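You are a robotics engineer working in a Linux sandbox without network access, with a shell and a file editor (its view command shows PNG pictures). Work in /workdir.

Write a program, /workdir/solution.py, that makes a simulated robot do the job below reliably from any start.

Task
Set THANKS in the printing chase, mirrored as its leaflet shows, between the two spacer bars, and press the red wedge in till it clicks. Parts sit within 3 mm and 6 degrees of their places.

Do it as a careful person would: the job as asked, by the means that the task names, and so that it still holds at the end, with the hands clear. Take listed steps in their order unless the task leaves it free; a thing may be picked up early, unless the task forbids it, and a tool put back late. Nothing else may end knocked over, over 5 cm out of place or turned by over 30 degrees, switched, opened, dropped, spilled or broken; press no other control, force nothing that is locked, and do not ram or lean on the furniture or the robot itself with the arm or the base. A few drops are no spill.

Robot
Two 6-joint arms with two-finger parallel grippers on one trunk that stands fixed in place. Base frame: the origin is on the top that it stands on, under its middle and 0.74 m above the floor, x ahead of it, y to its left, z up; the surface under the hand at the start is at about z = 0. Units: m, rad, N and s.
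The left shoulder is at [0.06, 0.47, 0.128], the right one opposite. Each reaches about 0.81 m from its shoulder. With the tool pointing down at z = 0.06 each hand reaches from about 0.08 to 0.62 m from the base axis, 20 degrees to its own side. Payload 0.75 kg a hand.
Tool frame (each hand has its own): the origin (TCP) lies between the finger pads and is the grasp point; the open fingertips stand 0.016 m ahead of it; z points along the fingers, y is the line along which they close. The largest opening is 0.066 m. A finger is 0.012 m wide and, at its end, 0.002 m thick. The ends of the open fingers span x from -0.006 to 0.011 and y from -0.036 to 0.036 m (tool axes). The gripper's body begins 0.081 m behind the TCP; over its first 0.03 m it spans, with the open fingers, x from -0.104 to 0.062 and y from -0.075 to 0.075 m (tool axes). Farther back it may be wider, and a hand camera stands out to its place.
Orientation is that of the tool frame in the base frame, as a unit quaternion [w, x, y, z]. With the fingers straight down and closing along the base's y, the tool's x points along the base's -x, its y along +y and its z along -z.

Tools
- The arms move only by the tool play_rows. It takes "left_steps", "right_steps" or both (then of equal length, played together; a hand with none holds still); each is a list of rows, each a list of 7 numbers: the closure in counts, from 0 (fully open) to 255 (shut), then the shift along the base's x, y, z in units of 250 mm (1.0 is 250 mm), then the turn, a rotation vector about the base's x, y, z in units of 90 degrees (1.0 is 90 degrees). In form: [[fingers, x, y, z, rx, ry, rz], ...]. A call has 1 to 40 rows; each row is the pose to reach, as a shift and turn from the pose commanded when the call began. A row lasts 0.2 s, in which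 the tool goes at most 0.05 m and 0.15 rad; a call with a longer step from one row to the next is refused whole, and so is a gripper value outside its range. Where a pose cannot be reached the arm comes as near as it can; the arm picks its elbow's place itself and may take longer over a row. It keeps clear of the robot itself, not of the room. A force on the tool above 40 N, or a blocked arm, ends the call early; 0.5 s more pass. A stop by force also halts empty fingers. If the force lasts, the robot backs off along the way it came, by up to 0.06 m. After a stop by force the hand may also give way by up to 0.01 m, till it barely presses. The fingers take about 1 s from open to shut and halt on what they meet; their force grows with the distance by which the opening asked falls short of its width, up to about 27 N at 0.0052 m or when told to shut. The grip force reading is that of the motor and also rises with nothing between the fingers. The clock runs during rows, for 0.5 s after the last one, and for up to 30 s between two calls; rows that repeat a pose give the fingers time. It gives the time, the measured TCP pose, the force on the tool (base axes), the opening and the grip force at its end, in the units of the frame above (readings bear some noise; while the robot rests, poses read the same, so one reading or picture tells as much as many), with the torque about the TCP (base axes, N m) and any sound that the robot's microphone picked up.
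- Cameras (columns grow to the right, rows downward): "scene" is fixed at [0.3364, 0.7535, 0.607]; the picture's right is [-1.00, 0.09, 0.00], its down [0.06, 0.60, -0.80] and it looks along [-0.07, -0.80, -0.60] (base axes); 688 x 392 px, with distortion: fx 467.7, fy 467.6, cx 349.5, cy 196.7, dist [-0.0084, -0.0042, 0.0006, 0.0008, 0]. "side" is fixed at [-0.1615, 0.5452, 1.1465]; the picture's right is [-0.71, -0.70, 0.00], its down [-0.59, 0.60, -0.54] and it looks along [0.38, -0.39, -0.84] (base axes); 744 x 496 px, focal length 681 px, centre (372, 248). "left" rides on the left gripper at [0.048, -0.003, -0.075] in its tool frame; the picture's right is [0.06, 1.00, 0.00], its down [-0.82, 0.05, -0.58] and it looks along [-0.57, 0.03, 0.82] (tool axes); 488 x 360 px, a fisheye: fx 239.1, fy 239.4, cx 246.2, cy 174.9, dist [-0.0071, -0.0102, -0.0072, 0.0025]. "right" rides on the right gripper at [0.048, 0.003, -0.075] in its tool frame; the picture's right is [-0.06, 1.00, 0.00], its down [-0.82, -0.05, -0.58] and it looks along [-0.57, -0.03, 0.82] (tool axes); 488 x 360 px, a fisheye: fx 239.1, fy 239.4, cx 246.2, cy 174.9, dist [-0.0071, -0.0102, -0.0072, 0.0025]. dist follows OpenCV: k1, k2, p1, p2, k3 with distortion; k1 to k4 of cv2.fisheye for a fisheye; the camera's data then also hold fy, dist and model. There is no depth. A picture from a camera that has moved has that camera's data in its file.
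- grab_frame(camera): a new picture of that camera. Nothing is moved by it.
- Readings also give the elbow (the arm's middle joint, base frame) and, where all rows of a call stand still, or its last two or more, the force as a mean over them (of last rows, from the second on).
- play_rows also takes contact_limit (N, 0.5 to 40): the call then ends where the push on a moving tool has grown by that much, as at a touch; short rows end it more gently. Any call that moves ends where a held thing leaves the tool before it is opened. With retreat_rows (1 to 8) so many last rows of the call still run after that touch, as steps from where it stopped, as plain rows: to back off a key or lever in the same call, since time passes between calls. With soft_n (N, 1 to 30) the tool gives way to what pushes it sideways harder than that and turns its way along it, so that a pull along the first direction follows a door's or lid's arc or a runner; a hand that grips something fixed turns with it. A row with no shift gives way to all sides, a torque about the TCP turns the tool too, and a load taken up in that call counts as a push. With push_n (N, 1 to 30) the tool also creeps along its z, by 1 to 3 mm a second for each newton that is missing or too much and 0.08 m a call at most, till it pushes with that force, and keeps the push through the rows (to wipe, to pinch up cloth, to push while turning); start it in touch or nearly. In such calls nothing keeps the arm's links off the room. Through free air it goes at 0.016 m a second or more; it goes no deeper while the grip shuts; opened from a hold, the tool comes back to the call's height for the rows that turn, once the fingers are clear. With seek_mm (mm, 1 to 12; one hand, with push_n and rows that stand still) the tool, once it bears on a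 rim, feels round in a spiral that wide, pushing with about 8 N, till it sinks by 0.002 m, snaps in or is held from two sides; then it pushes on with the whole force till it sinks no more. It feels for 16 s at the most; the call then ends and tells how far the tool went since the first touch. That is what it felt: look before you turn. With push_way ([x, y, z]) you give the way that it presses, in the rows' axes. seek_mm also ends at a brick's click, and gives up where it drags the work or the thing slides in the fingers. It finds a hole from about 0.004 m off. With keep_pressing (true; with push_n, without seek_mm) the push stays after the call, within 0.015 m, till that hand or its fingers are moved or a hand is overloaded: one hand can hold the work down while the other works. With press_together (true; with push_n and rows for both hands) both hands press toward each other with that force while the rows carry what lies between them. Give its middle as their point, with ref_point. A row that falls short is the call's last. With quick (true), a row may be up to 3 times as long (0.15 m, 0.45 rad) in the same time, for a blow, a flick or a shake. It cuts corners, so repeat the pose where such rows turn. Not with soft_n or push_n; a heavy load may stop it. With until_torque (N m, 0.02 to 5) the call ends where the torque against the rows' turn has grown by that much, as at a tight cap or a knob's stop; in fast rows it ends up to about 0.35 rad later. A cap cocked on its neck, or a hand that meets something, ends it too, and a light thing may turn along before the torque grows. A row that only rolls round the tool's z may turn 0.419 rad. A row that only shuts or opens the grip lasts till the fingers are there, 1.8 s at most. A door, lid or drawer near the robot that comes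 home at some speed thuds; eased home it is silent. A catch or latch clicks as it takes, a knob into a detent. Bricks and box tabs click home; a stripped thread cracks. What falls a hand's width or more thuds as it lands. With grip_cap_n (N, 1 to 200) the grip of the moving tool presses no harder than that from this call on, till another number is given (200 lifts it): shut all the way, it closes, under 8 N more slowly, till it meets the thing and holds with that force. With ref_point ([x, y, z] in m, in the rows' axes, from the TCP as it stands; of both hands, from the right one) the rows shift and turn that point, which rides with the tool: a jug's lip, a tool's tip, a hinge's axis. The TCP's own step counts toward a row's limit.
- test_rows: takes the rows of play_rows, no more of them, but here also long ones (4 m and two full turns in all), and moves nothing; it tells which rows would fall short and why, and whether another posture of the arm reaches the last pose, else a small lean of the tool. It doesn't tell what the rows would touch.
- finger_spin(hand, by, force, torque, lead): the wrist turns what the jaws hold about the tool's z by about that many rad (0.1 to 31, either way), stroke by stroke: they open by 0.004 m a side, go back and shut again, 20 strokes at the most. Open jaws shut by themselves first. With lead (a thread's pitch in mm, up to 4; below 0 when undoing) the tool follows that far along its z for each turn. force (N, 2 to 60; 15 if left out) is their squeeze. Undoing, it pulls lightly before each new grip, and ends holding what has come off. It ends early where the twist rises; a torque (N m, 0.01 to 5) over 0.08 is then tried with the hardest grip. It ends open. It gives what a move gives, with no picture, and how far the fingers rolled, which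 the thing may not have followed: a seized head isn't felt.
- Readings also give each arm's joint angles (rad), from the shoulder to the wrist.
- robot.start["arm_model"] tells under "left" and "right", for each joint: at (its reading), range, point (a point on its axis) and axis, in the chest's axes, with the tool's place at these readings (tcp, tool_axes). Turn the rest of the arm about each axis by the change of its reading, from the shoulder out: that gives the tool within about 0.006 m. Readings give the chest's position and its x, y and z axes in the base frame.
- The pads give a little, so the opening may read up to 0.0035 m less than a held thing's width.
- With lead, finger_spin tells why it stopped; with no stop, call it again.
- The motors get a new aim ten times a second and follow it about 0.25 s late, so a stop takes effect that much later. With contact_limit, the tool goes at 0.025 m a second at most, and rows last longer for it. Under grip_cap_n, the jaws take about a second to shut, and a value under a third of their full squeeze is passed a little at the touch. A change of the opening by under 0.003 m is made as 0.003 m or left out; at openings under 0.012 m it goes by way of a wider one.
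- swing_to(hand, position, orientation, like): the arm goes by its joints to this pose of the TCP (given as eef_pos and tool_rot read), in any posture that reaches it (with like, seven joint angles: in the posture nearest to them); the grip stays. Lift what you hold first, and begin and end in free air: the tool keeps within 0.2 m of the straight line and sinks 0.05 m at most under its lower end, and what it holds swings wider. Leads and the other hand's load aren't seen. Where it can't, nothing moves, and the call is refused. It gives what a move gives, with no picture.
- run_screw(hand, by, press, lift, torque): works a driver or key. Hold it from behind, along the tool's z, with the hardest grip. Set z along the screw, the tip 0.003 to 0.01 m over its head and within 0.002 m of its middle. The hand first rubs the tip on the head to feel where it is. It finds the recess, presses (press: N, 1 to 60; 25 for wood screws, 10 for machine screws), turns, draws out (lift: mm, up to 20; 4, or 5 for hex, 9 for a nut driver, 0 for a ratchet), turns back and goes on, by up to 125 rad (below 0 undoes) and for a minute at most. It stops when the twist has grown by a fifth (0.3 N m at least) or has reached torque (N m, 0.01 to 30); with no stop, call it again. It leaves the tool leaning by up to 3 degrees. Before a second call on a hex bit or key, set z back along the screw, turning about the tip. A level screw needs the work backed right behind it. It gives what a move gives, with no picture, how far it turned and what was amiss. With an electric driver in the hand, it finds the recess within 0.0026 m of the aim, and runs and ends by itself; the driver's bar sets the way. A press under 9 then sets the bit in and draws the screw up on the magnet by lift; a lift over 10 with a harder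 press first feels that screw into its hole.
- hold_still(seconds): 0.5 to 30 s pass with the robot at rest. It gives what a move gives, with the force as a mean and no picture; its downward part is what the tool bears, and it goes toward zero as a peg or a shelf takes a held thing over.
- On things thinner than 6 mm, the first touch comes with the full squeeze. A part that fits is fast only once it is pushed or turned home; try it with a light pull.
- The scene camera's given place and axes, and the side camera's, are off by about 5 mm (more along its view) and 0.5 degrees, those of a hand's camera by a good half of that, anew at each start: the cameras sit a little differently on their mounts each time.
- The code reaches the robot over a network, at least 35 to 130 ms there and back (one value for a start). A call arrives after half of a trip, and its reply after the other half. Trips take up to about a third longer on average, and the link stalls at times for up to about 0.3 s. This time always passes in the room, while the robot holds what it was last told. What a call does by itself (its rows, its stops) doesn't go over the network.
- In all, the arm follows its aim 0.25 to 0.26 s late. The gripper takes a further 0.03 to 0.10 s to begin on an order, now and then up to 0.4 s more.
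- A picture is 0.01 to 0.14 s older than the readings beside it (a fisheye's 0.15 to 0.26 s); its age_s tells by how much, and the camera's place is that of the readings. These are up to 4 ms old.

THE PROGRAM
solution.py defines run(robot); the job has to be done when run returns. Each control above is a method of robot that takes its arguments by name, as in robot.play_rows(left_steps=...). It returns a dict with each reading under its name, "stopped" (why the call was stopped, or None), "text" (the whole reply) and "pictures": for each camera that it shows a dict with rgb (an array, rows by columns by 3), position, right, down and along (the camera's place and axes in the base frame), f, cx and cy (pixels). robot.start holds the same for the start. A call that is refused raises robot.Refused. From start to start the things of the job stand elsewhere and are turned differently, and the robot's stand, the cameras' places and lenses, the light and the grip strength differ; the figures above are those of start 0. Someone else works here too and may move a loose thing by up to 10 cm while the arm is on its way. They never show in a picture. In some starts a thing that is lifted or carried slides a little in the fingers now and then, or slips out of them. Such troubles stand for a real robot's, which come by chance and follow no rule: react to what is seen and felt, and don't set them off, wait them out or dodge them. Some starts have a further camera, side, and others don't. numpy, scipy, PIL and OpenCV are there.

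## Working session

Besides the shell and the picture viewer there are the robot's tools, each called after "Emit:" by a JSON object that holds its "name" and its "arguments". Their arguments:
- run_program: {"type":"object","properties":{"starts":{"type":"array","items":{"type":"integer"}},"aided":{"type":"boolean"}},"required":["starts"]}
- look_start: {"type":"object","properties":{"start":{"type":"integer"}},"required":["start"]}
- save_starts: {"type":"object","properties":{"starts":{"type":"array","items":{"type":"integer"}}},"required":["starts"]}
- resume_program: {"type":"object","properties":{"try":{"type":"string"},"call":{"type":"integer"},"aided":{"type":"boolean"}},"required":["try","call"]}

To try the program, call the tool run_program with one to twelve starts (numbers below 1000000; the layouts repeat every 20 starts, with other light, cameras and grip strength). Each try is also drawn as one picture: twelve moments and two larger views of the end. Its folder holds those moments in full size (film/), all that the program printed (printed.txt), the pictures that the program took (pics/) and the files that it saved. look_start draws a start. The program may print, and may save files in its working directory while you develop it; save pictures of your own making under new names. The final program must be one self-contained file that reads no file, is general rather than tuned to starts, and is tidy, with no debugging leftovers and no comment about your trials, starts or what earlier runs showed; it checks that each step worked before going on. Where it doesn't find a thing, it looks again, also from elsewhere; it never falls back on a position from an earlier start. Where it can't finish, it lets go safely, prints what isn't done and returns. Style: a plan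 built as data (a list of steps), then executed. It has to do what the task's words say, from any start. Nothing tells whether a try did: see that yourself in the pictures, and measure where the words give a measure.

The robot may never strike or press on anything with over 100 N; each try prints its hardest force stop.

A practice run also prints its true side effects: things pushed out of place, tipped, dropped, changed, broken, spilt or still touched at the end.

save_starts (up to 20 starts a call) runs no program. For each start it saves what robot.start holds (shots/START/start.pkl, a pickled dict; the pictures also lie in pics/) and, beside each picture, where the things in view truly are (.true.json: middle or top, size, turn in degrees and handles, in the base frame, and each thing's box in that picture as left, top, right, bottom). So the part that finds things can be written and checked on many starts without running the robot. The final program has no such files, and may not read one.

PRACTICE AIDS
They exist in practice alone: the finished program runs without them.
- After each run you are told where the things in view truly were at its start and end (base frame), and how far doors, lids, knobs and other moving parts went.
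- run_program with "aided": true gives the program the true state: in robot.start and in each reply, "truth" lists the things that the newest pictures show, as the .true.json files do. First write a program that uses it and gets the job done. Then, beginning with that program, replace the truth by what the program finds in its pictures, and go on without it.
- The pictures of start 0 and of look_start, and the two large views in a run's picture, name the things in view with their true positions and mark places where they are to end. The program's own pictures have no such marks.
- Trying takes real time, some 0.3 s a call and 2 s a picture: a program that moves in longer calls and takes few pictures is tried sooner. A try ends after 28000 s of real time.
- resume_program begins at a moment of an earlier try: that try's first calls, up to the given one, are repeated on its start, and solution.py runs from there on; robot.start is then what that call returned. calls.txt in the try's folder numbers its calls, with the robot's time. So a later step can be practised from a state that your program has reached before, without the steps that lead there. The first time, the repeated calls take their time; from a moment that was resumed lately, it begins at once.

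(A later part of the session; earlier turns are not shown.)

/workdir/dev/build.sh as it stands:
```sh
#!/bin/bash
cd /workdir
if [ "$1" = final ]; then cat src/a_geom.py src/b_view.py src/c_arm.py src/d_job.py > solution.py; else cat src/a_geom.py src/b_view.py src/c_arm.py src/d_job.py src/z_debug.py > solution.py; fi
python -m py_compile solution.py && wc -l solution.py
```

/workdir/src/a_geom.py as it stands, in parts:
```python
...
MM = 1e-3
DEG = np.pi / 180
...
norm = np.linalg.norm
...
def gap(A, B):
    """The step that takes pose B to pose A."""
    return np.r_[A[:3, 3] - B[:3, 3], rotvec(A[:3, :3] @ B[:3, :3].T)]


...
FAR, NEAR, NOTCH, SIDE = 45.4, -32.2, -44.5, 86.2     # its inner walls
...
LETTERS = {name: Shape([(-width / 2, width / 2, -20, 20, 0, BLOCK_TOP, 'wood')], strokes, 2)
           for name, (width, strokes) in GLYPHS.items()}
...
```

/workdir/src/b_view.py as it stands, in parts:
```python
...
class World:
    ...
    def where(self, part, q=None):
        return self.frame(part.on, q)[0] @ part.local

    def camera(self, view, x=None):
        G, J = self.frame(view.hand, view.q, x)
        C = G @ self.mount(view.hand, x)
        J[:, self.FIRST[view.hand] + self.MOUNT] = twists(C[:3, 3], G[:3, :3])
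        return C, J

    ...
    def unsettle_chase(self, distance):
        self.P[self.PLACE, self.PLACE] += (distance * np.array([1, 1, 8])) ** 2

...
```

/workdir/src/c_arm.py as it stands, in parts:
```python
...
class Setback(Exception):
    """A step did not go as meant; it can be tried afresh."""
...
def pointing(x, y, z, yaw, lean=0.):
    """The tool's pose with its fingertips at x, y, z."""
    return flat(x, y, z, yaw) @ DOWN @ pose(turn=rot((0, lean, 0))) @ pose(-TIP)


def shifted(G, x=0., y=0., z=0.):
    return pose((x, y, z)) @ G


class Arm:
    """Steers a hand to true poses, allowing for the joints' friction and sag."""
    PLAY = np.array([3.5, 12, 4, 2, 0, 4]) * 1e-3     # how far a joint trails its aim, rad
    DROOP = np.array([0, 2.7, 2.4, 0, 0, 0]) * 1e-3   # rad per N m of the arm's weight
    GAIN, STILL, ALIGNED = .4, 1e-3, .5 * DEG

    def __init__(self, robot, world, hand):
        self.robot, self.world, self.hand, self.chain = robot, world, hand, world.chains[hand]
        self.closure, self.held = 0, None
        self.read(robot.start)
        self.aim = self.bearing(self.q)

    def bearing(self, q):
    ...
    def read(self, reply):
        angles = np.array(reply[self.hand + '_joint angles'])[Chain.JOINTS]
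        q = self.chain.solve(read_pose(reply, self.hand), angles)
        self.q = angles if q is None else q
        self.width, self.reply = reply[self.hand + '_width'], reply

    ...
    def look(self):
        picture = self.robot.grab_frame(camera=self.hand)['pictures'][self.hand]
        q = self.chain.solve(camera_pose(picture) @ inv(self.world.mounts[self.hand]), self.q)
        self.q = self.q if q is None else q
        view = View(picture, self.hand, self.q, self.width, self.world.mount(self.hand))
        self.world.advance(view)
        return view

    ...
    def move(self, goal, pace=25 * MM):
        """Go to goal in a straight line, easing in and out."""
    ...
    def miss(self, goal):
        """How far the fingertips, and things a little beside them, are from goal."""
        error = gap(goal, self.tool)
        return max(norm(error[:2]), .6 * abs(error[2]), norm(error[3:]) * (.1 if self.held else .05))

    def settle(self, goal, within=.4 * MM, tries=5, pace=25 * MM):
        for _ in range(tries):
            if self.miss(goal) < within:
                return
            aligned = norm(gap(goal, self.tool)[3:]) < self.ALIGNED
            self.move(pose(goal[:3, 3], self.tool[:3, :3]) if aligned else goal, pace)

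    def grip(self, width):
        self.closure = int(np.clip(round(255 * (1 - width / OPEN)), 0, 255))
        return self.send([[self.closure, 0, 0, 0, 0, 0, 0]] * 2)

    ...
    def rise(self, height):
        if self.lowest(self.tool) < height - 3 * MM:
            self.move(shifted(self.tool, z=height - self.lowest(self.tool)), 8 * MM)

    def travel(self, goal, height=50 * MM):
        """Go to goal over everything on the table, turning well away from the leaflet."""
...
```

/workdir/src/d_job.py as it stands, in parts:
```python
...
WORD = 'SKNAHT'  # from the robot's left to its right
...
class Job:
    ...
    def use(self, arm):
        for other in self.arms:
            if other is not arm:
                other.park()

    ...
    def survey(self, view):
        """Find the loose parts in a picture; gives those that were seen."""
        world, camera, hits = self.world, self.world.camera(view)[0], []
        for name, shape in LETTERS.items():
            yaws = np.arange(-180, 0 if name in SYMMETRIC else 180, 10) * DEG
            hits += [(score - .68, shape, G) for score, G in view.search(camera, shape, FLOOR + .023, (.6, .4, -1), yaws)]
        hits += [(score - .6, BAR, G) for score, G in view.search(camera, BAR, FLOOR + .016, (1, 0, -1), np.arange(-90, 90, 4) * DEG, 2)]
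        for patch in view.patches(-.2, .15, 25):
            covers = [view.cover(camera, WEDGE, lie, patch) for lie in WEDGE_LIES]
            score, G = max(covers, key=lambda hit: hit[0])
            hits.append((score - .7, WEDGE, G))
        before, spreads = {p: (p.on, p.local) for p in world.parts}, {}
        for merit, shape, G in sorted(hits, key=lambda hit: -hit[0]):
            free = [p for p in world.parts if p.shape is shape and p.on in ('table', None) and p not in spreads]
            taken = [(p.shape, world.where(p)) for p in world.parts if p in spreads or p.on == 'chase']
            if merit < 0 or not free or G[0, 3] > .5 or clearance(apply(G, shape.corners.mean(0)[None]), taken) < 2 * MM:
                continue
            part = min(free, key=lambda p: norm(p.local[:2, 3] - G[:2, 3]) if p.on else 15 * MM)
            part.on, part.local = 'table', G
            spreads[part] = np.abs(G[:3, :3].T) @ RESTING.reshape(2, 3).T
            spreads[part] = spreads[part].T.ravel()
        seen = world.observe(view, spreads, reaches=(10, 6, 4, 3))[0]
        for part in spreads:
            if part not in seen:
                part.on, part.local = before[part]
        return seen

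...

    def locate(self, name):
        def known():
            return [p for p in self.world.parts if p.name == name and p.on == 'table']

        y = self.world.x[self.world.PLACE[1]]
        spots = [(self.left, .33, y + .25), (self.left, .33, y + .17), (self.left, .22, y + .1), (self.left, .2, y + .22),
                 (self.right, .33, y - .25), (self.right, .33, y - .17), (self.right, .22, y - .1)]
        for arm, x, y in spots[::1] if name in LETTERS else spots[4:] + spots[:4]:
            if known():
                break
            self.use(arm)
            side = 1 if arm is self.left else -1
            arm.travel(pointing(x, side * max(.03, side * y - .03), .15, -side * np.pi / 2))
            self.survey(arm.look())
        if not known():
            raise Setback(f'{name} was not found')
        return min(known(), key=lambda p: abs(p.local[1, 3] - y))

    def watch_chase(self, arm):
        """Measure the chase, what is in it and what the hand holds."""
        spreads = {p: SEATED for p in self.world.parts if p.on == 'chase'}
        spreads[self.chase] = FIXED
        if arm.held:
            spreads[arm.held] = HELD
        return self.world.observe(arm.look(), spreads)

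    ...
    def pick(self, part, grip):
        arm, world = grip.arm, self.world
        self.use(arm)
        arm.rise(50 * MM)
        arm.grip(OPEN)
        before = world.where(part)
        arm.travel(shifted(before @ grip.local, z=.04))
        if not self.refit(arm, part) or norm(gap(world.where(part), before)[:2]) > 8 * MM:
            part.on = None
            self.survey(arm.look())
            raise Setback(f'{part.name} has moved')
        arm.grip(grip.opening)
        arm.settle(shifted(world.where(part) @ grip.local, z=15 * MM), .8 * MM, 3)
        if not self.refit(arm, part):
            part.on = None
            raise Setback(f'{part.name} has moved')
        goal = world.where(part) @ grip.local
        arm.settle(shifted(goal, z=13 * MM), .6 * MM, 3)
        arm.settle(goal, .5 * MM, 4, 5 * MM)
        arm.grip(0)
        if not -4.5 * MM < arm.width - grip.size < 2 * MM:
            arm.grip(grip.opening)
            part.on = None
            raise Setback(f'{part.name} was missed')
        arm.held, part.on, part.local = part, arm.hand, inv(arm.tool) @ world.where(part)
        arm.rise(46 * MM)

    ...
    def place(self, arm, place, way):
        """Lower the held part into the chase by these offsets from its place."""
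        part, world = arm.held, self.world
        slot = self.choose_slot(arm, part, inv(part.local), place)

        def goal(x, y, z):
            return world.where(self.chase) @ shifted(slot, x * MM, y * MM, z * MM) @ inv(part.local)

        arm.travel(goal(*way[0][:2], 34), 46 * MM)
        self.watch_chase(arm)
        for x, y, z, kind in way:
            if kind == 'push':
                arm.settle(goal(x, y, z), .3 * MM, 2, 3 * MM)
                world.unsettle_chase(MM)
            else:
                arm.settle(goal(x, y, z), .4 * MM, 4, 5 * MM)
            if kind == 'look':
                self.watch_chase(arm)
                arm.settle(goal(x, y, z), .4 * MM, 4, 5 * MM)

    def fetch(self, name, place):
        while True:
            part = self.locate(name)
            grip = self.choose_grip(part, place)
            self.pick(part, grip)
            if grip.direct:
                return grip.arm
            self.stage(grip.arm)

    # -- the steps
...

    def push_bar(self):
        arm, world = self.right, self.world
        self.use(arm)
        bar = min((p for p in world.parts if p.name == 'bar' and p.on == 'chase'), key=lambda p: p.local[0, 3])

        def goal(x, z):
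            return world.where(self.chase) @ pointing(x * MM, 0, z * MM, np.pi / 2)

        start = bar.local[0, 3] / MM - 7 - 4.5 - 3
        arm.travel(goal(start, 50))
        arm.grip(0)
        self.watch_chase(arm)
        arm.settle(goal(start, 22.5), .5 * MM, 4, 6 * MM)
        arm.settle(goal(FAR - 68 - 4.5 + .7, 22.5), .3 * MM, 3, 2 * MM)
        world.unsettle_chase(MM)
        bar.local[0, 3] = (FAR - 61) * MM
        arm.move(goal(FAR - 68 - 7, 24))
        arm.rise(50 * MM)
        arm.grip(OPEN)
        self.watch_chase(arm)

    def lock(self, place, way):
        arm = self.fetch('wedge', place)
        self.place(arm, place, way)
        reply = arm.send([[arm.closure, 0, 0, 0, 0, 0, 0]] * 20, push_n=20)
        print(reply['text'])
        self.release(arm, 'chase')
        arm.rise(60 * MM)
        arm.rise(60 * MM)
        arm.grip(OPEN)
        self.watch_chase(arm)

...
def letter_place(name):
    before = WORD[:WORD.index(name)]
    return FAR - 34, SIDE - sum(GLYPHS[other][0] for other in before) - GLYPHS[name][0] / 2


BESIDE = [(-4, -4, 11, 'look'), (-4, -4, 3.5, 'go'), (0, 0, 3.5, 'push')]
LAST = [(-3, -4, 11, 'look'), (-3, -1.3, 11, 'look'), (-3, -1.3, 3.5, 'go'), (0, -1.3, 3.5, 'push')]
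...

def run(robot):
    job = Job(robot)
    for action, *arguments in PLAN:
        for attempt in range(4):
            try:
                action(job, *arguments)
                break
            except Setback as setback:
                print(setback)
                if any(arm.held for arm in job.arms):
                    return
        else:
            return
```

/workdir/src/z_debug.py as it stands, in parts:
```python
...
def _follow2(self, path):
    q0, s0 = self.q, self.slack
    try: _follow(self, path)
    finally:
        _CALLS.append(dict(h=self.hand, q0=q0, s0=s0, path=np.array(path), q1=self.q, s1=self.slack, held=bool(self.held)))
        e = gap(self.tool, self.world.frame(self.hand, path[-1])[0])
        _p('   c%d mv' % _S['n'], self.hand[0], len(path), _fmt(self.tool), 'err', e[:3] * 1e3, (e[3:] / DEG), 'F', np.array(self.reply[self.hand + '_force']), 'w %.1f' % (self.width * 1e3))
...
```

```bash
cd /workdir; python - <<'E'
s=open('src/c_arm.py').read()
s=s.replace("""    PLAY = np.array([3.5, 12, 4, 2, 0, 4]) * 1e-3 ""","""    PLAY = np.array([3.3, 11.5, 3.5, 1.8, 0, 3.5]) * 1e-3 """)
s=s.replace("return max(norm(error[:2]), .6 * abs(error[2]), norm(error[3:]) * (.1 if self.held else .05))","return max(norm(error[:2]), .6 * abs(error[2]), .05 * norm(error[3:]))")
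s=s.replace("GAIN, STILL, ALIGNED = .4, 1e-3, .5 * DEG","GAIN, STILL, ALIGNED = .4, 1.5e-3, .5 * DEG")
open('src/c_arm.py','w').write(s)

s=open('src/d_job.py').read()
s=s.replace("""            if merit < 0 or not free or G[0, 3] > .5 or""","""            if merit < 0 or not free or G[0, 3] > .5 or norm(G[:2, 3] - camera[:2, 3]) > .25 or""")
a=s.index('    def locate(self, name)'); b=s.index('    def watch_chase')
s=s[:a]+'''    def look_from(self, arm, x, y):
        self.use(arm)
        side = 1 if arm is self.left else -1
        arm.travel(pointing(x, side * max(.03, side * (y + self.world.x[self.world.PLACE[1]])), .15, -side * np.pi / 2))
        self.survey(arm.look())

    def look_over(self, hand, spots):
        for x, y in spots:
            self.look_from(getattr(self, hand), x, y)

    def locate(self, name):
        def known():
            return [p for p in self.world.parts if p.name == name and p.on == 'table']

        spots = [(self.left, .33, .28), (self.left, .33, .2), (self.left, .22, .1), (self.left, .2, .26), (self.left, .37, .14),
                 (self.right, .35, -.28), (self.right, .35, -.2), (self.right, .22, -.1)]
        for spot in spots if name in LETTERS else spots[5:] + spots[:5]:
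            if known():
                break
            self.look_from(*spot)
        if not known():
            raise Setback(f'{name} was not found')
        return min(known(), key=lambda p: abs(p.local[1, 3] - self.world.x[self.world.PLACE[1]]))

'''+s[b:]
a=s.index('        arm.travel(goal(*way[0][:2], 34)'); b=s.index('    def fetch(')
s=s[:a]+'''        arm.travel(goal(*way[0][:2], 34), 46 * MM)
        self.watch_chase(arm)
        for x, y, z, kind in way:
            if kind == 'push':
                arm.settle(goal(x, y, z), .6 * MM, 2, 3 * MM)
                world.unsettle_chase(MM)
            elif kind == 'look':
                arm.settle(goal(x, y, z), 1.2 * MM, 3, 5 * MM)
                self.watch_chase(arm)
            elif kind == 'aim':
                arm.settle(goal(x, y, z), .6 * MM, 6, 5 * MM)
            else:
                for dx, dy in ((0, 0), (0, 0), (0, 1.5), (0, -1.5), (1.5, 0), (-1.5, 0)):
                    arm.move(goal(x + dx, y + dy, z), 3 * MM)
                    if gap(arm.tool, goal(x, y, z))[2] < 2.5 * MM:
                        break
                else:
                    arm.rise(46 * MM)
                    raise Setback(f'{part.name} did not go in')

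'''+s[b:]
s=s.replace("""        arm.settle(shifted(world.where(part) @ grip.local, z=15 * MM), .8 * MM, 3)""","""        arm.settle(shifted(world.where(part) @ grip.local, z=15 * MM), 1.5 * MM, 3, 8 * MM)""")
s=s.replace("""        arm.settle(shifted(goal, z=13 * MM), .6 * MM, 3)
        arm.settle(goal, .5 * MM, 4, 5 * MM)""","""        arm.settle(shifted(goal, z=14 * MM), 1.2 * MM, 3)
        arm.settle(goal, .9 * MM, 4, 5 * MM)""")
a=s.index('    def push_bar'); b=s.index('    def lock(')
s=s[:a]+s[b:]
a=s.index('BESIDE = ')
s=s[:a]+'''FAR_BAR = [(-5, 0, 12, 'look'), (-5, 0, 11, 'aim'), (-5, 0, 2, 'enter'), (0, 0, 2, 'push')]
BESIDE = [(-4, -4, 11, 'look'), (-4, -4, 3.5, 'enter'), (0, 0, 3.5, 'push')]
LAST = [(-4, -4, 11, 'look'), (-4, 0, 11, 'push'), (-4, -.7, 11, 'aim'), (-4, -.7, 3.5, 'enter'), (0, -.7, 3.5, 'push')]
NEAR_BAR = [(0, 0, 12, 'look'), (0, 0, 11, 'aim'), (0, 0, 3, 'enter')]
LOCKING = [(-10, 0, 11, 'look'), (.5, 0, 11, 'push'), (0, 0, 11, 'look'), (-.5, 0, 10.5, 'aim'), (-.5, 0, 3, 'enter')]
PLAN = [
    (Job.calibrate, 'left'),
    (Job.look_over, 'left', [(.33, .2), (.33, .28)]),
    (Job.calibrate, 'right'),
    (Job.look_over, 'right', [(.35, -.2), (.35, -.28)]),
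    (Job.set_part, 'bar', (FAR - 7, 0), FAR_BAR),
    *[(Job.set_part, name, letter_place(name), LAST if name == WORD[-1] else BESIDE) for name in WORD],
    (Job.set_part, 'bar', (NEAR + 9, 0), NEAR_BAR),
    (Job.lock, (FAR - 78, 0), LOCKING),
    (Job.withdraw,),
]
'''+s[s.index('\n\ndef run(robot)'):]
open('src/d_job.py','w').write(s)
s=open('src/z_debug.py').read()
s=s.replace("q0, s0 = self.q, self.slack","q0, s0 = self.q, self.aim").replace("s1=self.slack","s1=self.aim")
open('src/z_debug.py','w').write(s)
E
dev/build.sh
```

```text
1144 solution.py
```

Emit:
{"name": "run_program", "arguments": {"starts": [19], "aided": true}}

```text
start 19: the program ran to its end; ended at 635 s after 376 calls; force stops 0; side effects: none; picture: runs/014_start19/film.png
truly, at the start (base frame, m): letter s block middle [0.34, 0.221, 0.016], turned -92.0 degrees; letter k block middle [0.269, 0.221, 0.016], turned -87.0 degrees; letter n block middle [0.411, 0.16, 0.016], turned -92.0 degrees; letter a block middle [0.411, 0.221, 0.016], turned -88.0 degrees; letter h block middle [0.34, 0.16, 0.016], turned -87.0 degrees; letter t block middle [0.269, 0.099, 0.016], turned -88.0 degrees; spacer bar middle [0.345, -0.283, 0.012], turned -2.0 degrees; spacer bar middle [0.343, -0.329, 0.012], turned -2.0 degrees; locking wedge middle [0.341, -0.377, 0.021], turned -2.0 degrees; letter r block middle [0.34, 0.099, 0.016], turned -94.0 degrees; letter e block middle [0.269, 0.16, 0.016], turned -94.0 degrees; printing chase middle [0.34, -0.09, 0.01], turned -90.0 degrees; type tray middle [0.34, 0.16, 0.006], turned -90.0 degrees; spacer tray middle [0.343, -0.331, 0.006], turned -92.0 degrees; type leaflet middle [0.613, -0.12, 0.133], turned -89.0 degrees
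truly, at the end (base frame, m): letter s block middle [0.348, -0.016, 0.024], turned -90.0 degrees; letter k block middle [0.349, -0.044, 0.024], turned -90.0 degrees; letter n block middle [0.349, -0.075, 0.024], turned -90.0 degrees; letter a block middle [0.347, -0.104, 0.024], turned -90.0 degrees; letter h block middle [0.35, -0.134, 0.024], turned -90.0 degrees; letter t block middle [0.35, -0.163, 0.024], turned -90.0 degrees; spacer bar middle [0.378, -0.089, 0.02], turned 90.0 degrees; spacer bar middle [0.318, -0.091, 0.02], turned 89.0 degrees; locking wedge middle [0.341, -0.377, 0.021], turned -2.0 degrees; spacer tray middle [0.343, -0.331, 0.006], turned -92.0 degrees; printing chase middle [0.34, -0.09, 0.01], turned -90.0 degrees; letter e block middle [0.269, 0.16, 0.016], turned -94.0 degrees; type tray middle [0.34, 0.16, 0.006], turned -90.0 degrees; type leaflet middle [0.613, -0.12, 0.133], turned -89.0 degrees; folded cream t-shirt middle [0.315, -0.551, 0.01], turned -91.0 degrees; letter r block middle [0.34, 0.099, 0.016], turned -94.0 degrees
^^^^^^^^^^^^^^^^^^^^^^^^^^^^^^^^^^^^^^^
  File "solution.py", line 1097, in _send2
    r = _send(self, rows, **o); _S['n'] += 1
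  File "solution.py", line 649, in send
    reply = self.robot.play_rows(**{self.hand + '_steps': [[float(v) for v in row] for row in rows]}, **options)
  File "solution.py", line 1132, in f
    r = getattr(s.r, n)(**k)
           ~~~~~~~~~~~~^^
Refused: row 5 steps farther than a row can; nothing moved
```

```bash
cd /workdir; wc -l runs/014_start19/dbg.txt; tail -45 runs/014_start19/dbg.txt | cut -c1-250 | head -30
```

```text
856 runs/014_start19/dbg.txt
      truth s b(8 74 24 y-90 t0) k b(9 46 24 y-90 t0) n b(9 15 24 y-90 t0) a b(7 -14 24 y-90 t0) h b(10 -44 24 y-90 t0) t b(10 -73 24 y-90 t0) spa(38 1 20 y90 t0) spa(-22 -1 20 y89 t0) chase [0.34, -0.09, 0.01] -90.0
   c375 mv r 10 (331.5 -249.5 76.6 y-135.7 t0.6) err [1.52 1.93 3.43] [ 0.13 -0.59  0.2 ] F [ 6.6  4.7 -0.7] w 66.1
   c375 mv r 8 (331.5 -249.5 76.6 y-135.7 t0.6) err [-13.78 128.81  -5.62] [-0.04 -0.61 46.8 ] F [ 6.6  4.7 -0.7] w 66.1
Traceback (most recent call last):
  File "solution.py", line 1141, in run
    try: _run(_Robot(robot))
         ~~~~^^^^^^^^^^^^^^^
  File "solution.py", line 1065, in run
    action(job, *arguments)
    ~~~~~~^^^^^^^^^^^^^^^^^
  File "solution.py", line 1019, in lock
    arm = self.fetch('wedge', place)
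  File "solution.py", line 1003, in fetch
    self.pick(part, grip)
    ~~~~~~~~~^^^^^^^^^^^^
  File "solution.py", line 1084, in g
    _p('>', name, show(self, *a, **k)); return f(self, *a, **k)
                                               ~^^^^^^^^^^^^^^^
  File "solution.py", line 926, in pick
    arm.travel(shifted(before @ grip.local, z=.04))
    ~~~~~~~~~~^^^^^^^^^^^^^^^^^^^^^^^^^^^^^^^^^^^^^
  File "solution.py", line 723, in travel
    self.move(above)
    ~~~~~~~~~^^^^^^^
  File "solution.py", line 686, in move
    self.follow(leg)
    ~~~~~~~~~~~^^^^^
  File "solution.py", line 1089, in _follow2
    try: _follow(self, path)
         ~~~~~~~^^^^^^^^^^^^
```

View /workdir/runs/014_start19/film.png

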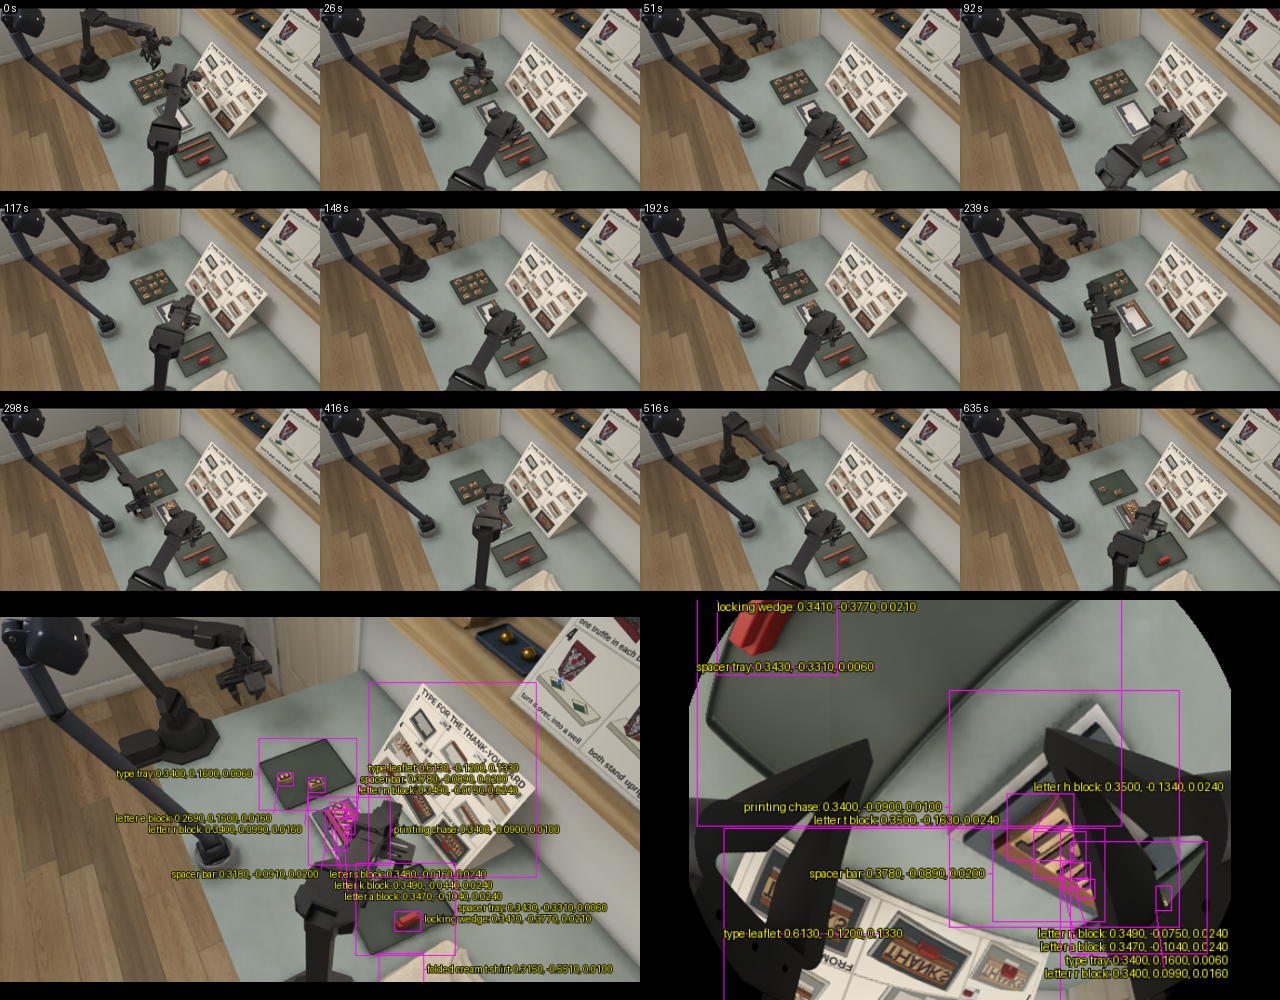

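```bash
cd /workdir; grep -v truth runs/014_start19/dbg.txt | grep -n '^>' | sed -e 's/  */ /g' | cut -c1-150 | head -70
```

```text
47:> locate bar
48:> pick ('bar', '(347.7 -281.4 0.8 y-2.4 t0.1)', 'right', '(-32.4 0.0 25.5 y180.0 t0.0)', np.float64(0.026000000000000002), True, np.float64(3.8))
60:> place ('bar', 'right')
76:> release (36.6 0.3 12.7 y90.2 t0.6)
81:> locate S
82:> pick ('S', '(337.9 216.3 4.9 y-92.1 t0.0)', 'left', '(3.6 0.0 27.0 y180.0 t0.0)', np.float64(0.052000000000000005), True, np.float64(0.3))
97:> place ('S', 'left')
108:> release (10.5 72.3 16.1 y-90.4 t0.2)
114:> locate K
115:> pick ('K', '(266.3 216.8 5.2 y-87.6 t0.1)', 'left', '(3.6 0.0 27.0 y180.0 t0.0)', np.float64(0.052000000000000005), False, np.float64(5.2))
131:> stage 
136:> release (-151.1 90.7 0.6 y-90.2 t0.2)
139:> locate K
140:> pick ('K', '(189.4 -0.5 3.0 y-90.0 t0.0)', 'right', '(-3.6 0.0 27.0 y-0.0 t0.0)', np.float64(0.052000000000000005), True, np.float64(0.1))
156:> place ('K', 'right')
168:> release (8.4 46.2 14.9 y-90.0 t0.3)
173:> locate N
174:> pick ('N', '(409.4 154.1 4.0 y-92.6 t0.1)', 'left', '(3.6 0.0 27.0 y180.0 t0.0)', np.float64(0.052000000000000005), False, np.float64(5.3))
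189:> stage 
195:> release (-150.2 90.9 2.3 y-90.2 t0.4)
198:> locate N
199:> pick ('N', '(190.6 -0.4 3.0 y-90.1 t0.0)', 'right', '(-3.6 0.0 27.0 y-0.0 t0.0)', np.float64(0.052000000000000005), True, np.float64(0.1))
213:> place ('N', 'right')
225:> release (10.6 15.7 17.6 y-90.0 t0.4)
230:> locate A
231:> pick ('A', '(409.4 215.9 5.1 y-88.5 t0.0)', 'left', '(3.6 0.0 27.0 y180.0 t0.0)', np.float64(0.052000000000000005), False, np.float64(5.3))
247:> stage 
252:> release (-151.6 90.0 1.5 y-90.2 t0.4)
255:> locate A
256:> pick ('A', '(189.1 -1.6 3.0 y-90.1 t0.0)', 'right', '(-3.6 0.0 27.0 y-0.0 t0.0)', np.float64(0.052000000000000005), True, np.float64(0.1))
273:> place ('A', 'right')
282:> release (6.9 -14.1 14.1 y-89.9 t0.9)
287:> locate H
288:> pick ('H', '(337.5 154.9 5.1 y-87.2 t0.0)', 'left', '(3.6 0.0 27.0 y180.0 t0.0)', np.float64(0.052000000000000005), False, np.float64(5.2))
301:> stage 
306:> release (-150.6 91.7 2.5 y-89.9 t0.4)
309:> locate H
310:> pick ('H', '(190.0 0.1 3.0 y-89.8 t0.0)', 'right', '(-3.6 0.0 27.0 y-0.0 t0.0)', np.float64(0.052000000000000005), True, np.float64(0.1))
327:> place ('H', 'right')
337:> release (8.2 -43.6 14.9 y-90.0 t0.6)
342:> locate T
343:> pick ('T', '(264.6 94.5 4.1 y-88.4 t0.1)', 'left', '(3.6 0.0 27.0 y180.0 t0.0)', np.float64(0.052000000000000005), False, np.float64(5.1))
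358:> stage 
363:> release (-150.2 91.1 1.6 y-89.9 t0.1)
366:> locate T
367:> pick ('T', '(190.1 -0.5 3.0 y-89.8 t0.0)', 'right', '(-3.6 0.0 27.0 y-0.0 t0.0)', np.float64(0.052000000000000005), True, np.float64(0.1))
380:> place ('T', 'right')
394:> release (10.1 -71.1 17.3 y-89.8 t0.1)
399:> locate bar
400:> pick ('bar', '(344.9 -328.8 1.6 y-2.3 t0.1)', 'right', '(-32.4 0.0 25.5 y180.0 t0.0)', np.float64(0.026000000000000002), True, np.float64(3.8))
412:> place ('bar', 'right')
429:> release (-22.4 -0.2 14.9 y89.8 t0.1)
435:> locate wedge
436:> pick ('wedge', '(341.7 -378.2 1.2 y-2.5 t0.1)', 'right', '(3.6 0.0 41.0 y180.0 t0.0)', np.float64(0.026000000000000002), True, np.float64(0.1))
```

```bash
cd /workdir; grep -v truth runs/014_start19/dbg.txt | awk '/> place \(.T/{f=1} f' | head -75 | sed -e 's/  */ /g' -e 's/\[ /[/g' | cut -c1-420
```

```text
> place ('T', 'right')
 c328 mv r 1 (189.4 0.6 72.3 y-89.8 t0.3) err [-0.43 -1.29 -1.48] [-0.4 0.25 0.01] F [0.2 -0.2 -5.5] w 38.9
 c329 mv r 11 (348.0 -161.5 74.6 y-89.9 t0.8) err [0.85 2.12 0.93] [0.23 -0.19 -0.05] F [5.2 4.9 -2.2] w 38.9
 c330 v67 H 0.52/56 (8.5 -44.0 11.8 y-88.5 t0.1) | A 0.78/116 (7.4 -14.3 11.8 y-89.4 t0.1) | N 0.71/156 (8.9 15.2 11.9 y-90.1 t0.2) | K 0.86/131 (9.1 46.5 11.8 y-90.4 t0.2) | S 0.92/103 (9.2 75.6 11.2 y-90.2 t0.2) | bar 0.63/109 (39.8 0.9 11.0 y90.0 t0.3) | chase 0.97/274 [340.42 -91.11 0.11] | T 0.69/109 (3.0 -0.3 27.1 y0.3 t0.5) =(9.0 -74.1 46.7 y-90.4 t0.5)
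 c330 v67 A 0.79/121 (7.4 -14.3 11.8 y-89.5 t0.1) | N 0.71/156 (8.9 15.2 11.9 y-90.1 t0.2) | K 0.86/132 (9.0 46.6 11.8 y-90.4 t0.2) | S 0.92/104 (9.1 75.6 11.2 y-90.3 t0.2) | bar 0.63/109 (39.8 0.9 11.0 y90.0 t0.3) | chase 0.98/274 [340.42 -91.11 0.1 ] | T 0.69/109 (3.0 -0.3 27.1 y0.3 t0.5) =(9.0 -74.1 46.8 y-90.4 t0.5)
 c331 mv r 5 (346.4 -162.4 51.0 y-89.5 t0.8) err [-1.32 1.02 0.92] [0.35 0.02 0.1 ] F [-0.6 0.6 2. ] w 38.9
 c332 mv r 1 (347.3 -164.3 50.6 y-89.5 t0.7) err [-0.43 -0.87 0.51] [-0.16 0.16 0. ] F [-3.5 -1.6 0.6] w 38.9
 c333 v68 H 0.78/105 (8.7 -44.6 11.7 y-89.4 t0.1) | A 0.78/131 (7.3 -14.5 12.0 y-89.2 t0.2) | N 0.69/141 (8.9 15.1 12.0 y-90.3 t0.2) | K 0.81/122 (9.0 46.6 11.8 y-90.7 t0.3) | S 0.76/108 (9.2 75.7 11.2 y-90.0 t0.2) | bar 0.82/99 (39.7 0.9 11.0 y90.0 t0.3) | chase 0.96/276 [340.54 -91.06 0.11] | T 0.70/104 (1.9 0.0 26.6 y0.1 t2.8) =(7.6 -75.7 24.1 y-89.7 t3.4)
 c334 mv r 3 (347.4 -160.8 48.4 y-89.8 t3.1) err [-0.62 -1.86 -1.09] [-0.27 0.26 0.05] F [-4.6 -5.5 0.4] w 38.9
 c335 mv r 1 (347.5 -160.1 49.2 y-89.8 t3.1) err [-0.52 -1.16 -0.29] [0. 0. 0.] F [-4.3 -6.1 -0.1] w 38.9
 c336 mv r 1 (347.8 -159.5 48.8 y-89.8 t3.1) err [-0.21 0.14 -0.69] [-0. 0. 0.] F [-5.1 -6.5 0.4] w 38.9
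 c337 mv r 3 (349.3 -158.4 43.9 y-89.9 t2.9) err [1.31 1.2 1.9 ] [-0.12 0.09 -0.03] F [1.2 0.3 7.8] w 38.9
 c338 mv r 2 (349.8 -158.5 44.0 y-89.7 t2.9) err [-2.19 1.1 2.01] [0. 0. 0.16] F [-7.6 -4.7 3.7] w 38.9
 c339 mv r 2 (350.7 -158.8 43.8 y-89.6 t2.9) err [-1.29 0.8 1.81] [0. 0. 0.08] F [-8. -5.6 5.1] w 38.9
> release (10.1 -71.1 17.3 y-89.8 t0.1)
 c340 still 85 {} w 43.9 0.1 (350.5 -157.5 44.1 y-89.5 t2.8) [2.1 2.4 1. ]
 c341 mv r 3 (353.7 -161.4 63.6 y-89.8 t2.9) err [3.18 -3.88 -2.22] [-0.04 -0.09 -0.35] F [1.2 1.8 -3.8] w 43.9
 c342 still 0 {} w 65.9 0.0 (354.2 -160.8 63.7 y-89.8 t2.6) [-0.2 -0.4 -0.4]
 c343 v69 T 0.88/120 (11.0 -73.3 11.8 y-90.1 t0.0) | H 0.92/144 (9.6 -43.4 11.8 y-90.0 t0.1) | A 0.91/120 (7.9 -13.9 12.0 y-90.2 t0.2) | N 0.72/139 (9.1 15.3 12.0 y-90.0 t0.2) | K 0.85/129 (9.0 46.6 11.8 y-90.4 t0.3) | S 0.85/106 (9.1 75.8 11.2 y-89.7 t0.2) | bar 0.83/94 (37.9 0.8 10.9 y90.0 t0.2) | chase 0.91/379 [340.55 -91.29 0.1 ]
> locate bar
> pick ('bar', '(344.9 -328.8 1.6 y-2.3 t0.1)', 'right', '(-32.4 0.0 25.5 y180.0 t0.0)', np.float64(0.026000000000000002), True, np.float64(3.8))
 c344 still 0 {} w 65.9 0.0 (354.2 -160.8 64.0 y-89.8 t2.6) [0.8 0.1 -0.6]
 c345 mv r 11 (331.7 -243.8 67.8 y-136.2 t1.2) err [1.67 0.4 2.22] [0.05 -0.27 -0.18] F [5. 5. -1.] w 65.9
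 c346 mv r 9 (313.9 -327.3 68.1 y177.5 t0.4) err [1.3 0.27 0.94] [0.16 -0.3 -0.17] F [4.9 3.3 -0.6] w 65.9
 c347 v70 bar 1.00/144 (341.9 -329.3 3.0 y-2.4 t0.2)
 c348 still 155 {} w 25.9 0.1 (313.9 -327.5 68.1 y177.6 t0.1) [4.1 3.1 -2.5]
 c349 mv r 4 (308.7 -328.3 41.6 y177.3 t0.5) err [-0.7 -0.29 -1.82] [-0.29 0.5 -0.32] F [0.5 -0.4 3.1] w 25.9
 c350 v71 bar 1.00/144 (342.1 -329.3 2.7 y-2.4 t0.3)
 c351 mv r 3 (309.5 -327.5 26.1 y177.6 t0.1) err [-0.17 0.49 -1.92] [-0.02 0.28 0. ] F [0.8 1.2 3.4] w 25.9
 c352 mv r 1 (310.1 -328.2 28.2 y177.9 t0.3) err [0.45 -0.19 0.19] [0.11 -0.24 0.35] F [1.9 2. -4. ] w 25.9
 c353 still 255 {} w 13.0 30.9 (310.3 -328.1 28.5 y177.9 t0.4) [1.9 1.5 -0.5]
 c354 mv r 6 (308.8 -329.4 71.6 y178.1 t0.4) err [-1.44 -1.28 -0.69] [0.03 0.09 0.14] F [-0.6 0.8 -4.5] w 13.0
> place ('bar', 'right')
 c355 mv r 9 (312.9 -228.1 69.2 y-135.6 t0.3) err [-0.31 -1.92 -2.54] [-0.47 0.16 0.16] F [-4.9 -4.4 -0.7] w 13.0
 c356 mv r 10 (318.1 -124.3 71.2 y-89.7 t0.5) err [0.51 -1.33 -0.83] [0.25 0.25 -0.13] F [-4.7 -6.3 -0.8] w 13.0
 c357 v72 T 0.94/115 (11.2 -73.5 11.6 y-89.8 t0.1) | H 0.84/126 (9.7 -43.5 11.6 y-89.5 t0.2) | A 1.00/8 (7.5 -13.5 12.0 y-90.3 t0.2) | N 0.88/24 (9.4 14.9 12.0 y-90.6 t0.2) | K 0.85/47 (9.7 46.4 11.8 y-90.0 t0.3) | S 0.93/59 (9.2 75.9 11.2 y-88.9 t0.3) | bar 0.97/32 (38.3 0.5 10.9 y90.2 t0.2) | chase 0.87/132 [340.91 -91.03 0.04] | bar 0.88/82 (-32.1 -0.3 25.3 y-179.7 t0.6) =(-22.1 -2.0 46.3 y90.1 t0.4)
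 c358 mv r 5 (319.7 -121.6 51.6 y-89.5 t0.6) err [2.13 1.82 2.65] [0.35 -0.11 0.1 ] F [0.1 -0.4 2.7] w 13.0
 c359 mv r 1 (318.0 -121.4 49.6 y-89.4 t0.6) err [0.42 1.99 0.72] [-0.09 -0.24 0.07] F [5.6 6.4 -0.9] w 13.0
 c360 mv r 1 (317.2 -121.5 49.9 y-89.4 t0.7) err [-0.38 1.9 1.02] [-0.02 -0.36 0.27] F [5.4 7.3 -0.9] w 13.0
 c361 v73 T 0.91/121 (11.2 -73.5 11.5 y-89.9 t0.1) | H 0.94/106 (9.8 -43.5 11.5 y-89.7 t0.2) | A 0.33/9 (7.9 -13.8 12.0 y-90.2 t0.2) | N 0.61/36 (9.2 14.9 12.0 y-90.1 t0.3) | K 0.75/56 (9.0 46.7 11.9 y-89.9 t0.3) | S 0.77/47 (9.2 75.9 11.2 y-89.2 t0.3) | bar 0.97/30 (38.2 0.4 10.9 y90.3 t0.2) | chase 0.77/118 [341.05 -91.12 0.04] | bar 0.62/86 (-31.9 -0.1 25.9 y-179.7 t0.1) =(-22.7 0.9 24.4 y90.2 t0.8)
 c361 v73 T 0.91/121 (11.2 -73.5 11.5 y-89.9 t0.1) | H 0.94/106 (9.8 -43.5 11.5 y-89.7 t0.2) | N 0.63/35 (9.2 14.9 12.0 y-90.1 t0.3) | K 0.75/56 (9.0 46.7 11.9 y-90.0 t0.3) | S 0.77/47 (9.2 75.9 11.2 y-89.2 t0.3) | bar 1.00/29 (38.3 0.4 10.9 y90.3 t0.2) | chase 0.77/117 [341.05 -91.11 0.03] | bar 0.62/87 (-31.9 -0.1 25.6 y-179.7 t0.1) =(-22.7 0.9 24.7 y90.2 t0.7)
 c362 mv r 1 (316.1 -122.8 48.4 y-89.9 t0.6) err [-1.78 0.36 -0.19] [0.43 0.31 -0.23] F [-2.1 -3.4 0.5] w 13.0
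 c363 mv r 1 (316.8 -123.5 47.1 y-89.8 t0.3) err [-1.1 -0.36 -1.42] [0.1 0.15 -0.07] F [-3.2 -4.4 1. ] w 13.0
 c364 mv r 1 (316.9 -123.5 47.3 y-89.7 t0.3) err [-1. -0.35 -1.22] [-0.08 0.08 0. ] F [-4.6 -6.3 0.1] w 13.0
 c365 mv r 1 (318.1 -123.8 48.0 y-89.9 t0.2) err [0.2 -0.65 -0.52] [-0.08 -0.08 -0.16] F [-3.6 -4.8 -0.7] w 13.0
 c366 mv r 1 (318.3 -123.7 48.1 y-89.9 t0.2) err [0.4 -0.55 -0.42] [0. -0. 0.] F [-4.7 -5.3 0.9] w 13.0
 c367 mv r 1 (319.2 -124.5 48.8 y-90.2 t0.3) err [1.28 -1.35 0.27] [-0.32 0.01 -0.32] F [-4.7 -4.9 -0.8] w 13.0
 c368 mv r 3 (319.9 -122.3 43.5 y-89.9 t0.2) err [2.02 0.81 2.96] [0.01 -0.09 -0.24] F [0.5 0.8 3. ] w 12.8
 c369 mv r 2 (318.6 -123.3 40.5 y-89.9 t0.1) err [0.71 -0.21 -0.06] [-0.08 -0.01 -0.25] F [0.3 1.9 2.9] w 12.8
> release (-22.4 -0.2 14.9 y89.8 t0.1)
 c370 still 186 {} w 17.5 0.0 (316.2 -123.1 40.2 y-89.6 t0.2) [0. 1.2 6.2]
 c371 mv r 4 (315.1 -124.6 63.9 y-89.2 t0.3) err [-1.15 -1.44 -2.12] [-0.11 0.17 0.39] F [0.2 0.1 -3.9] w 17.8
 c372 still 0 {} w 66.1 0.0 (316.0 -124.4 64.0 y-89.2 t0.1) [0.7 1.7 0.8]
 c373 v74 T 0.86/123 (11.1 -73.5 11.5 y-89.9 t0.1) | H 0.85/123 (11.2 -43.8 11.3 y-90.3 t0.3) | A 0.66/122 (8.1 -13.9 12.1 y-90.1 t0.2) | N 0.81/157 (9.0 15.3 11.9 y-90.0 t0.3) | K 0.76/148 (9.1 46.6 11.8 y-90.0 t0.4) | S 0.95/112 (9.3 75.8 11.2 y-89.6 t0.3) | bar 0.33/138 (-22.3 -0.8 12.0 y89.3 t0.0) | bar 0.96/54 (38.2 0.7 11.0 y90.2 t0.3) | chase 0.83/256 [341.07 -91.02 0.06]
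 c373 v74 T 0.86/123 (11.1 -73.5 11.5 y-89.9 t0.1) | H 0.85/123 (11.2 -43.8 11.3 y-90.3 t0.3) | A 0.66/122 (8.1 -13.9 12.1 y-90.1 t0.2) | N 0.81/156 (9.0 15.3 11.9 y-89.9 t0.3) | K 0.76/147 (9.1 46.6 11.8 y-90.1 t0.4) | S 0.95/112 (9.3 75.8 11.2 y-89.6 t0.3) | bar 0.96/54 (38.2 0.7 11.0 y90.2 t0.3) | chase 0.83/261 [341.07 -91.02 0.06]
> locate wedge
> pick ('wedge', '(341.7 -378.2 1.2 y-2.5 t0.1)', 'right', '(3.6 0.0 41.0 y180.0 t0.0)', np.float64(0.026000000000000002), True, np.float64(0.1))
 c374 still 0 {} w 66.1 0.1 (316.0 -124.6 64.1 y-89.3 t0.1) [1.6 2.4 0. ]
 c375 mv r 10 (331.5 -249.5 76.6 y-135.7 t0.6) err [1.52 1.93 3.43] [0.13 -0.59 0.2 ] F [6.6 4.7 -0.7] w 66.1
 c375 mv r 8 (331.5 -249.5 76.6 y-135.7 t0.6) err [-13.78 128.81 -5.62] [-0.04 -0.61 46.8 ] F [6.6 4.7 -0.7] w 66.1
Traceback (most recent call last):
 File "solution.py", line 1141, in run
 try: _run(_Robot(robot))
 ~~~~^^^^^^^^^^^^^^^
 File "solution.py", line 1065, in run
 action(job, *arguments)
 ~~~~~~^^^^^^^^^^^^^^^^^
 File "solution.py", line 1019, in lock
 arm = self.fetch('wedge', place)
 File "solution.py", line 1003, in fetch
 self.pick(part, grip)
 ~~~~~~~~~^^^^^^^^^^^^
 File "solution.py", line 1084, in g
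 _p('>', name, show(self, *a, **k)); return f(self, *a, **k)
 ~^^^^^^^^^^^^^^^
```

```bash
cd /workdir; python - <<'E'
import cv2,numpy as np
ims=[cv2.imread('runs/014_start19/v%03d.jpg'%i)[0:640,140:840] for i in (67,68,73,74)]
cv2.imwrite('tmp/a.png',np.vstack([np.hstack(ims[:2]),np.hstack(ims[2:])]))
E
```

```text
(no output)
```

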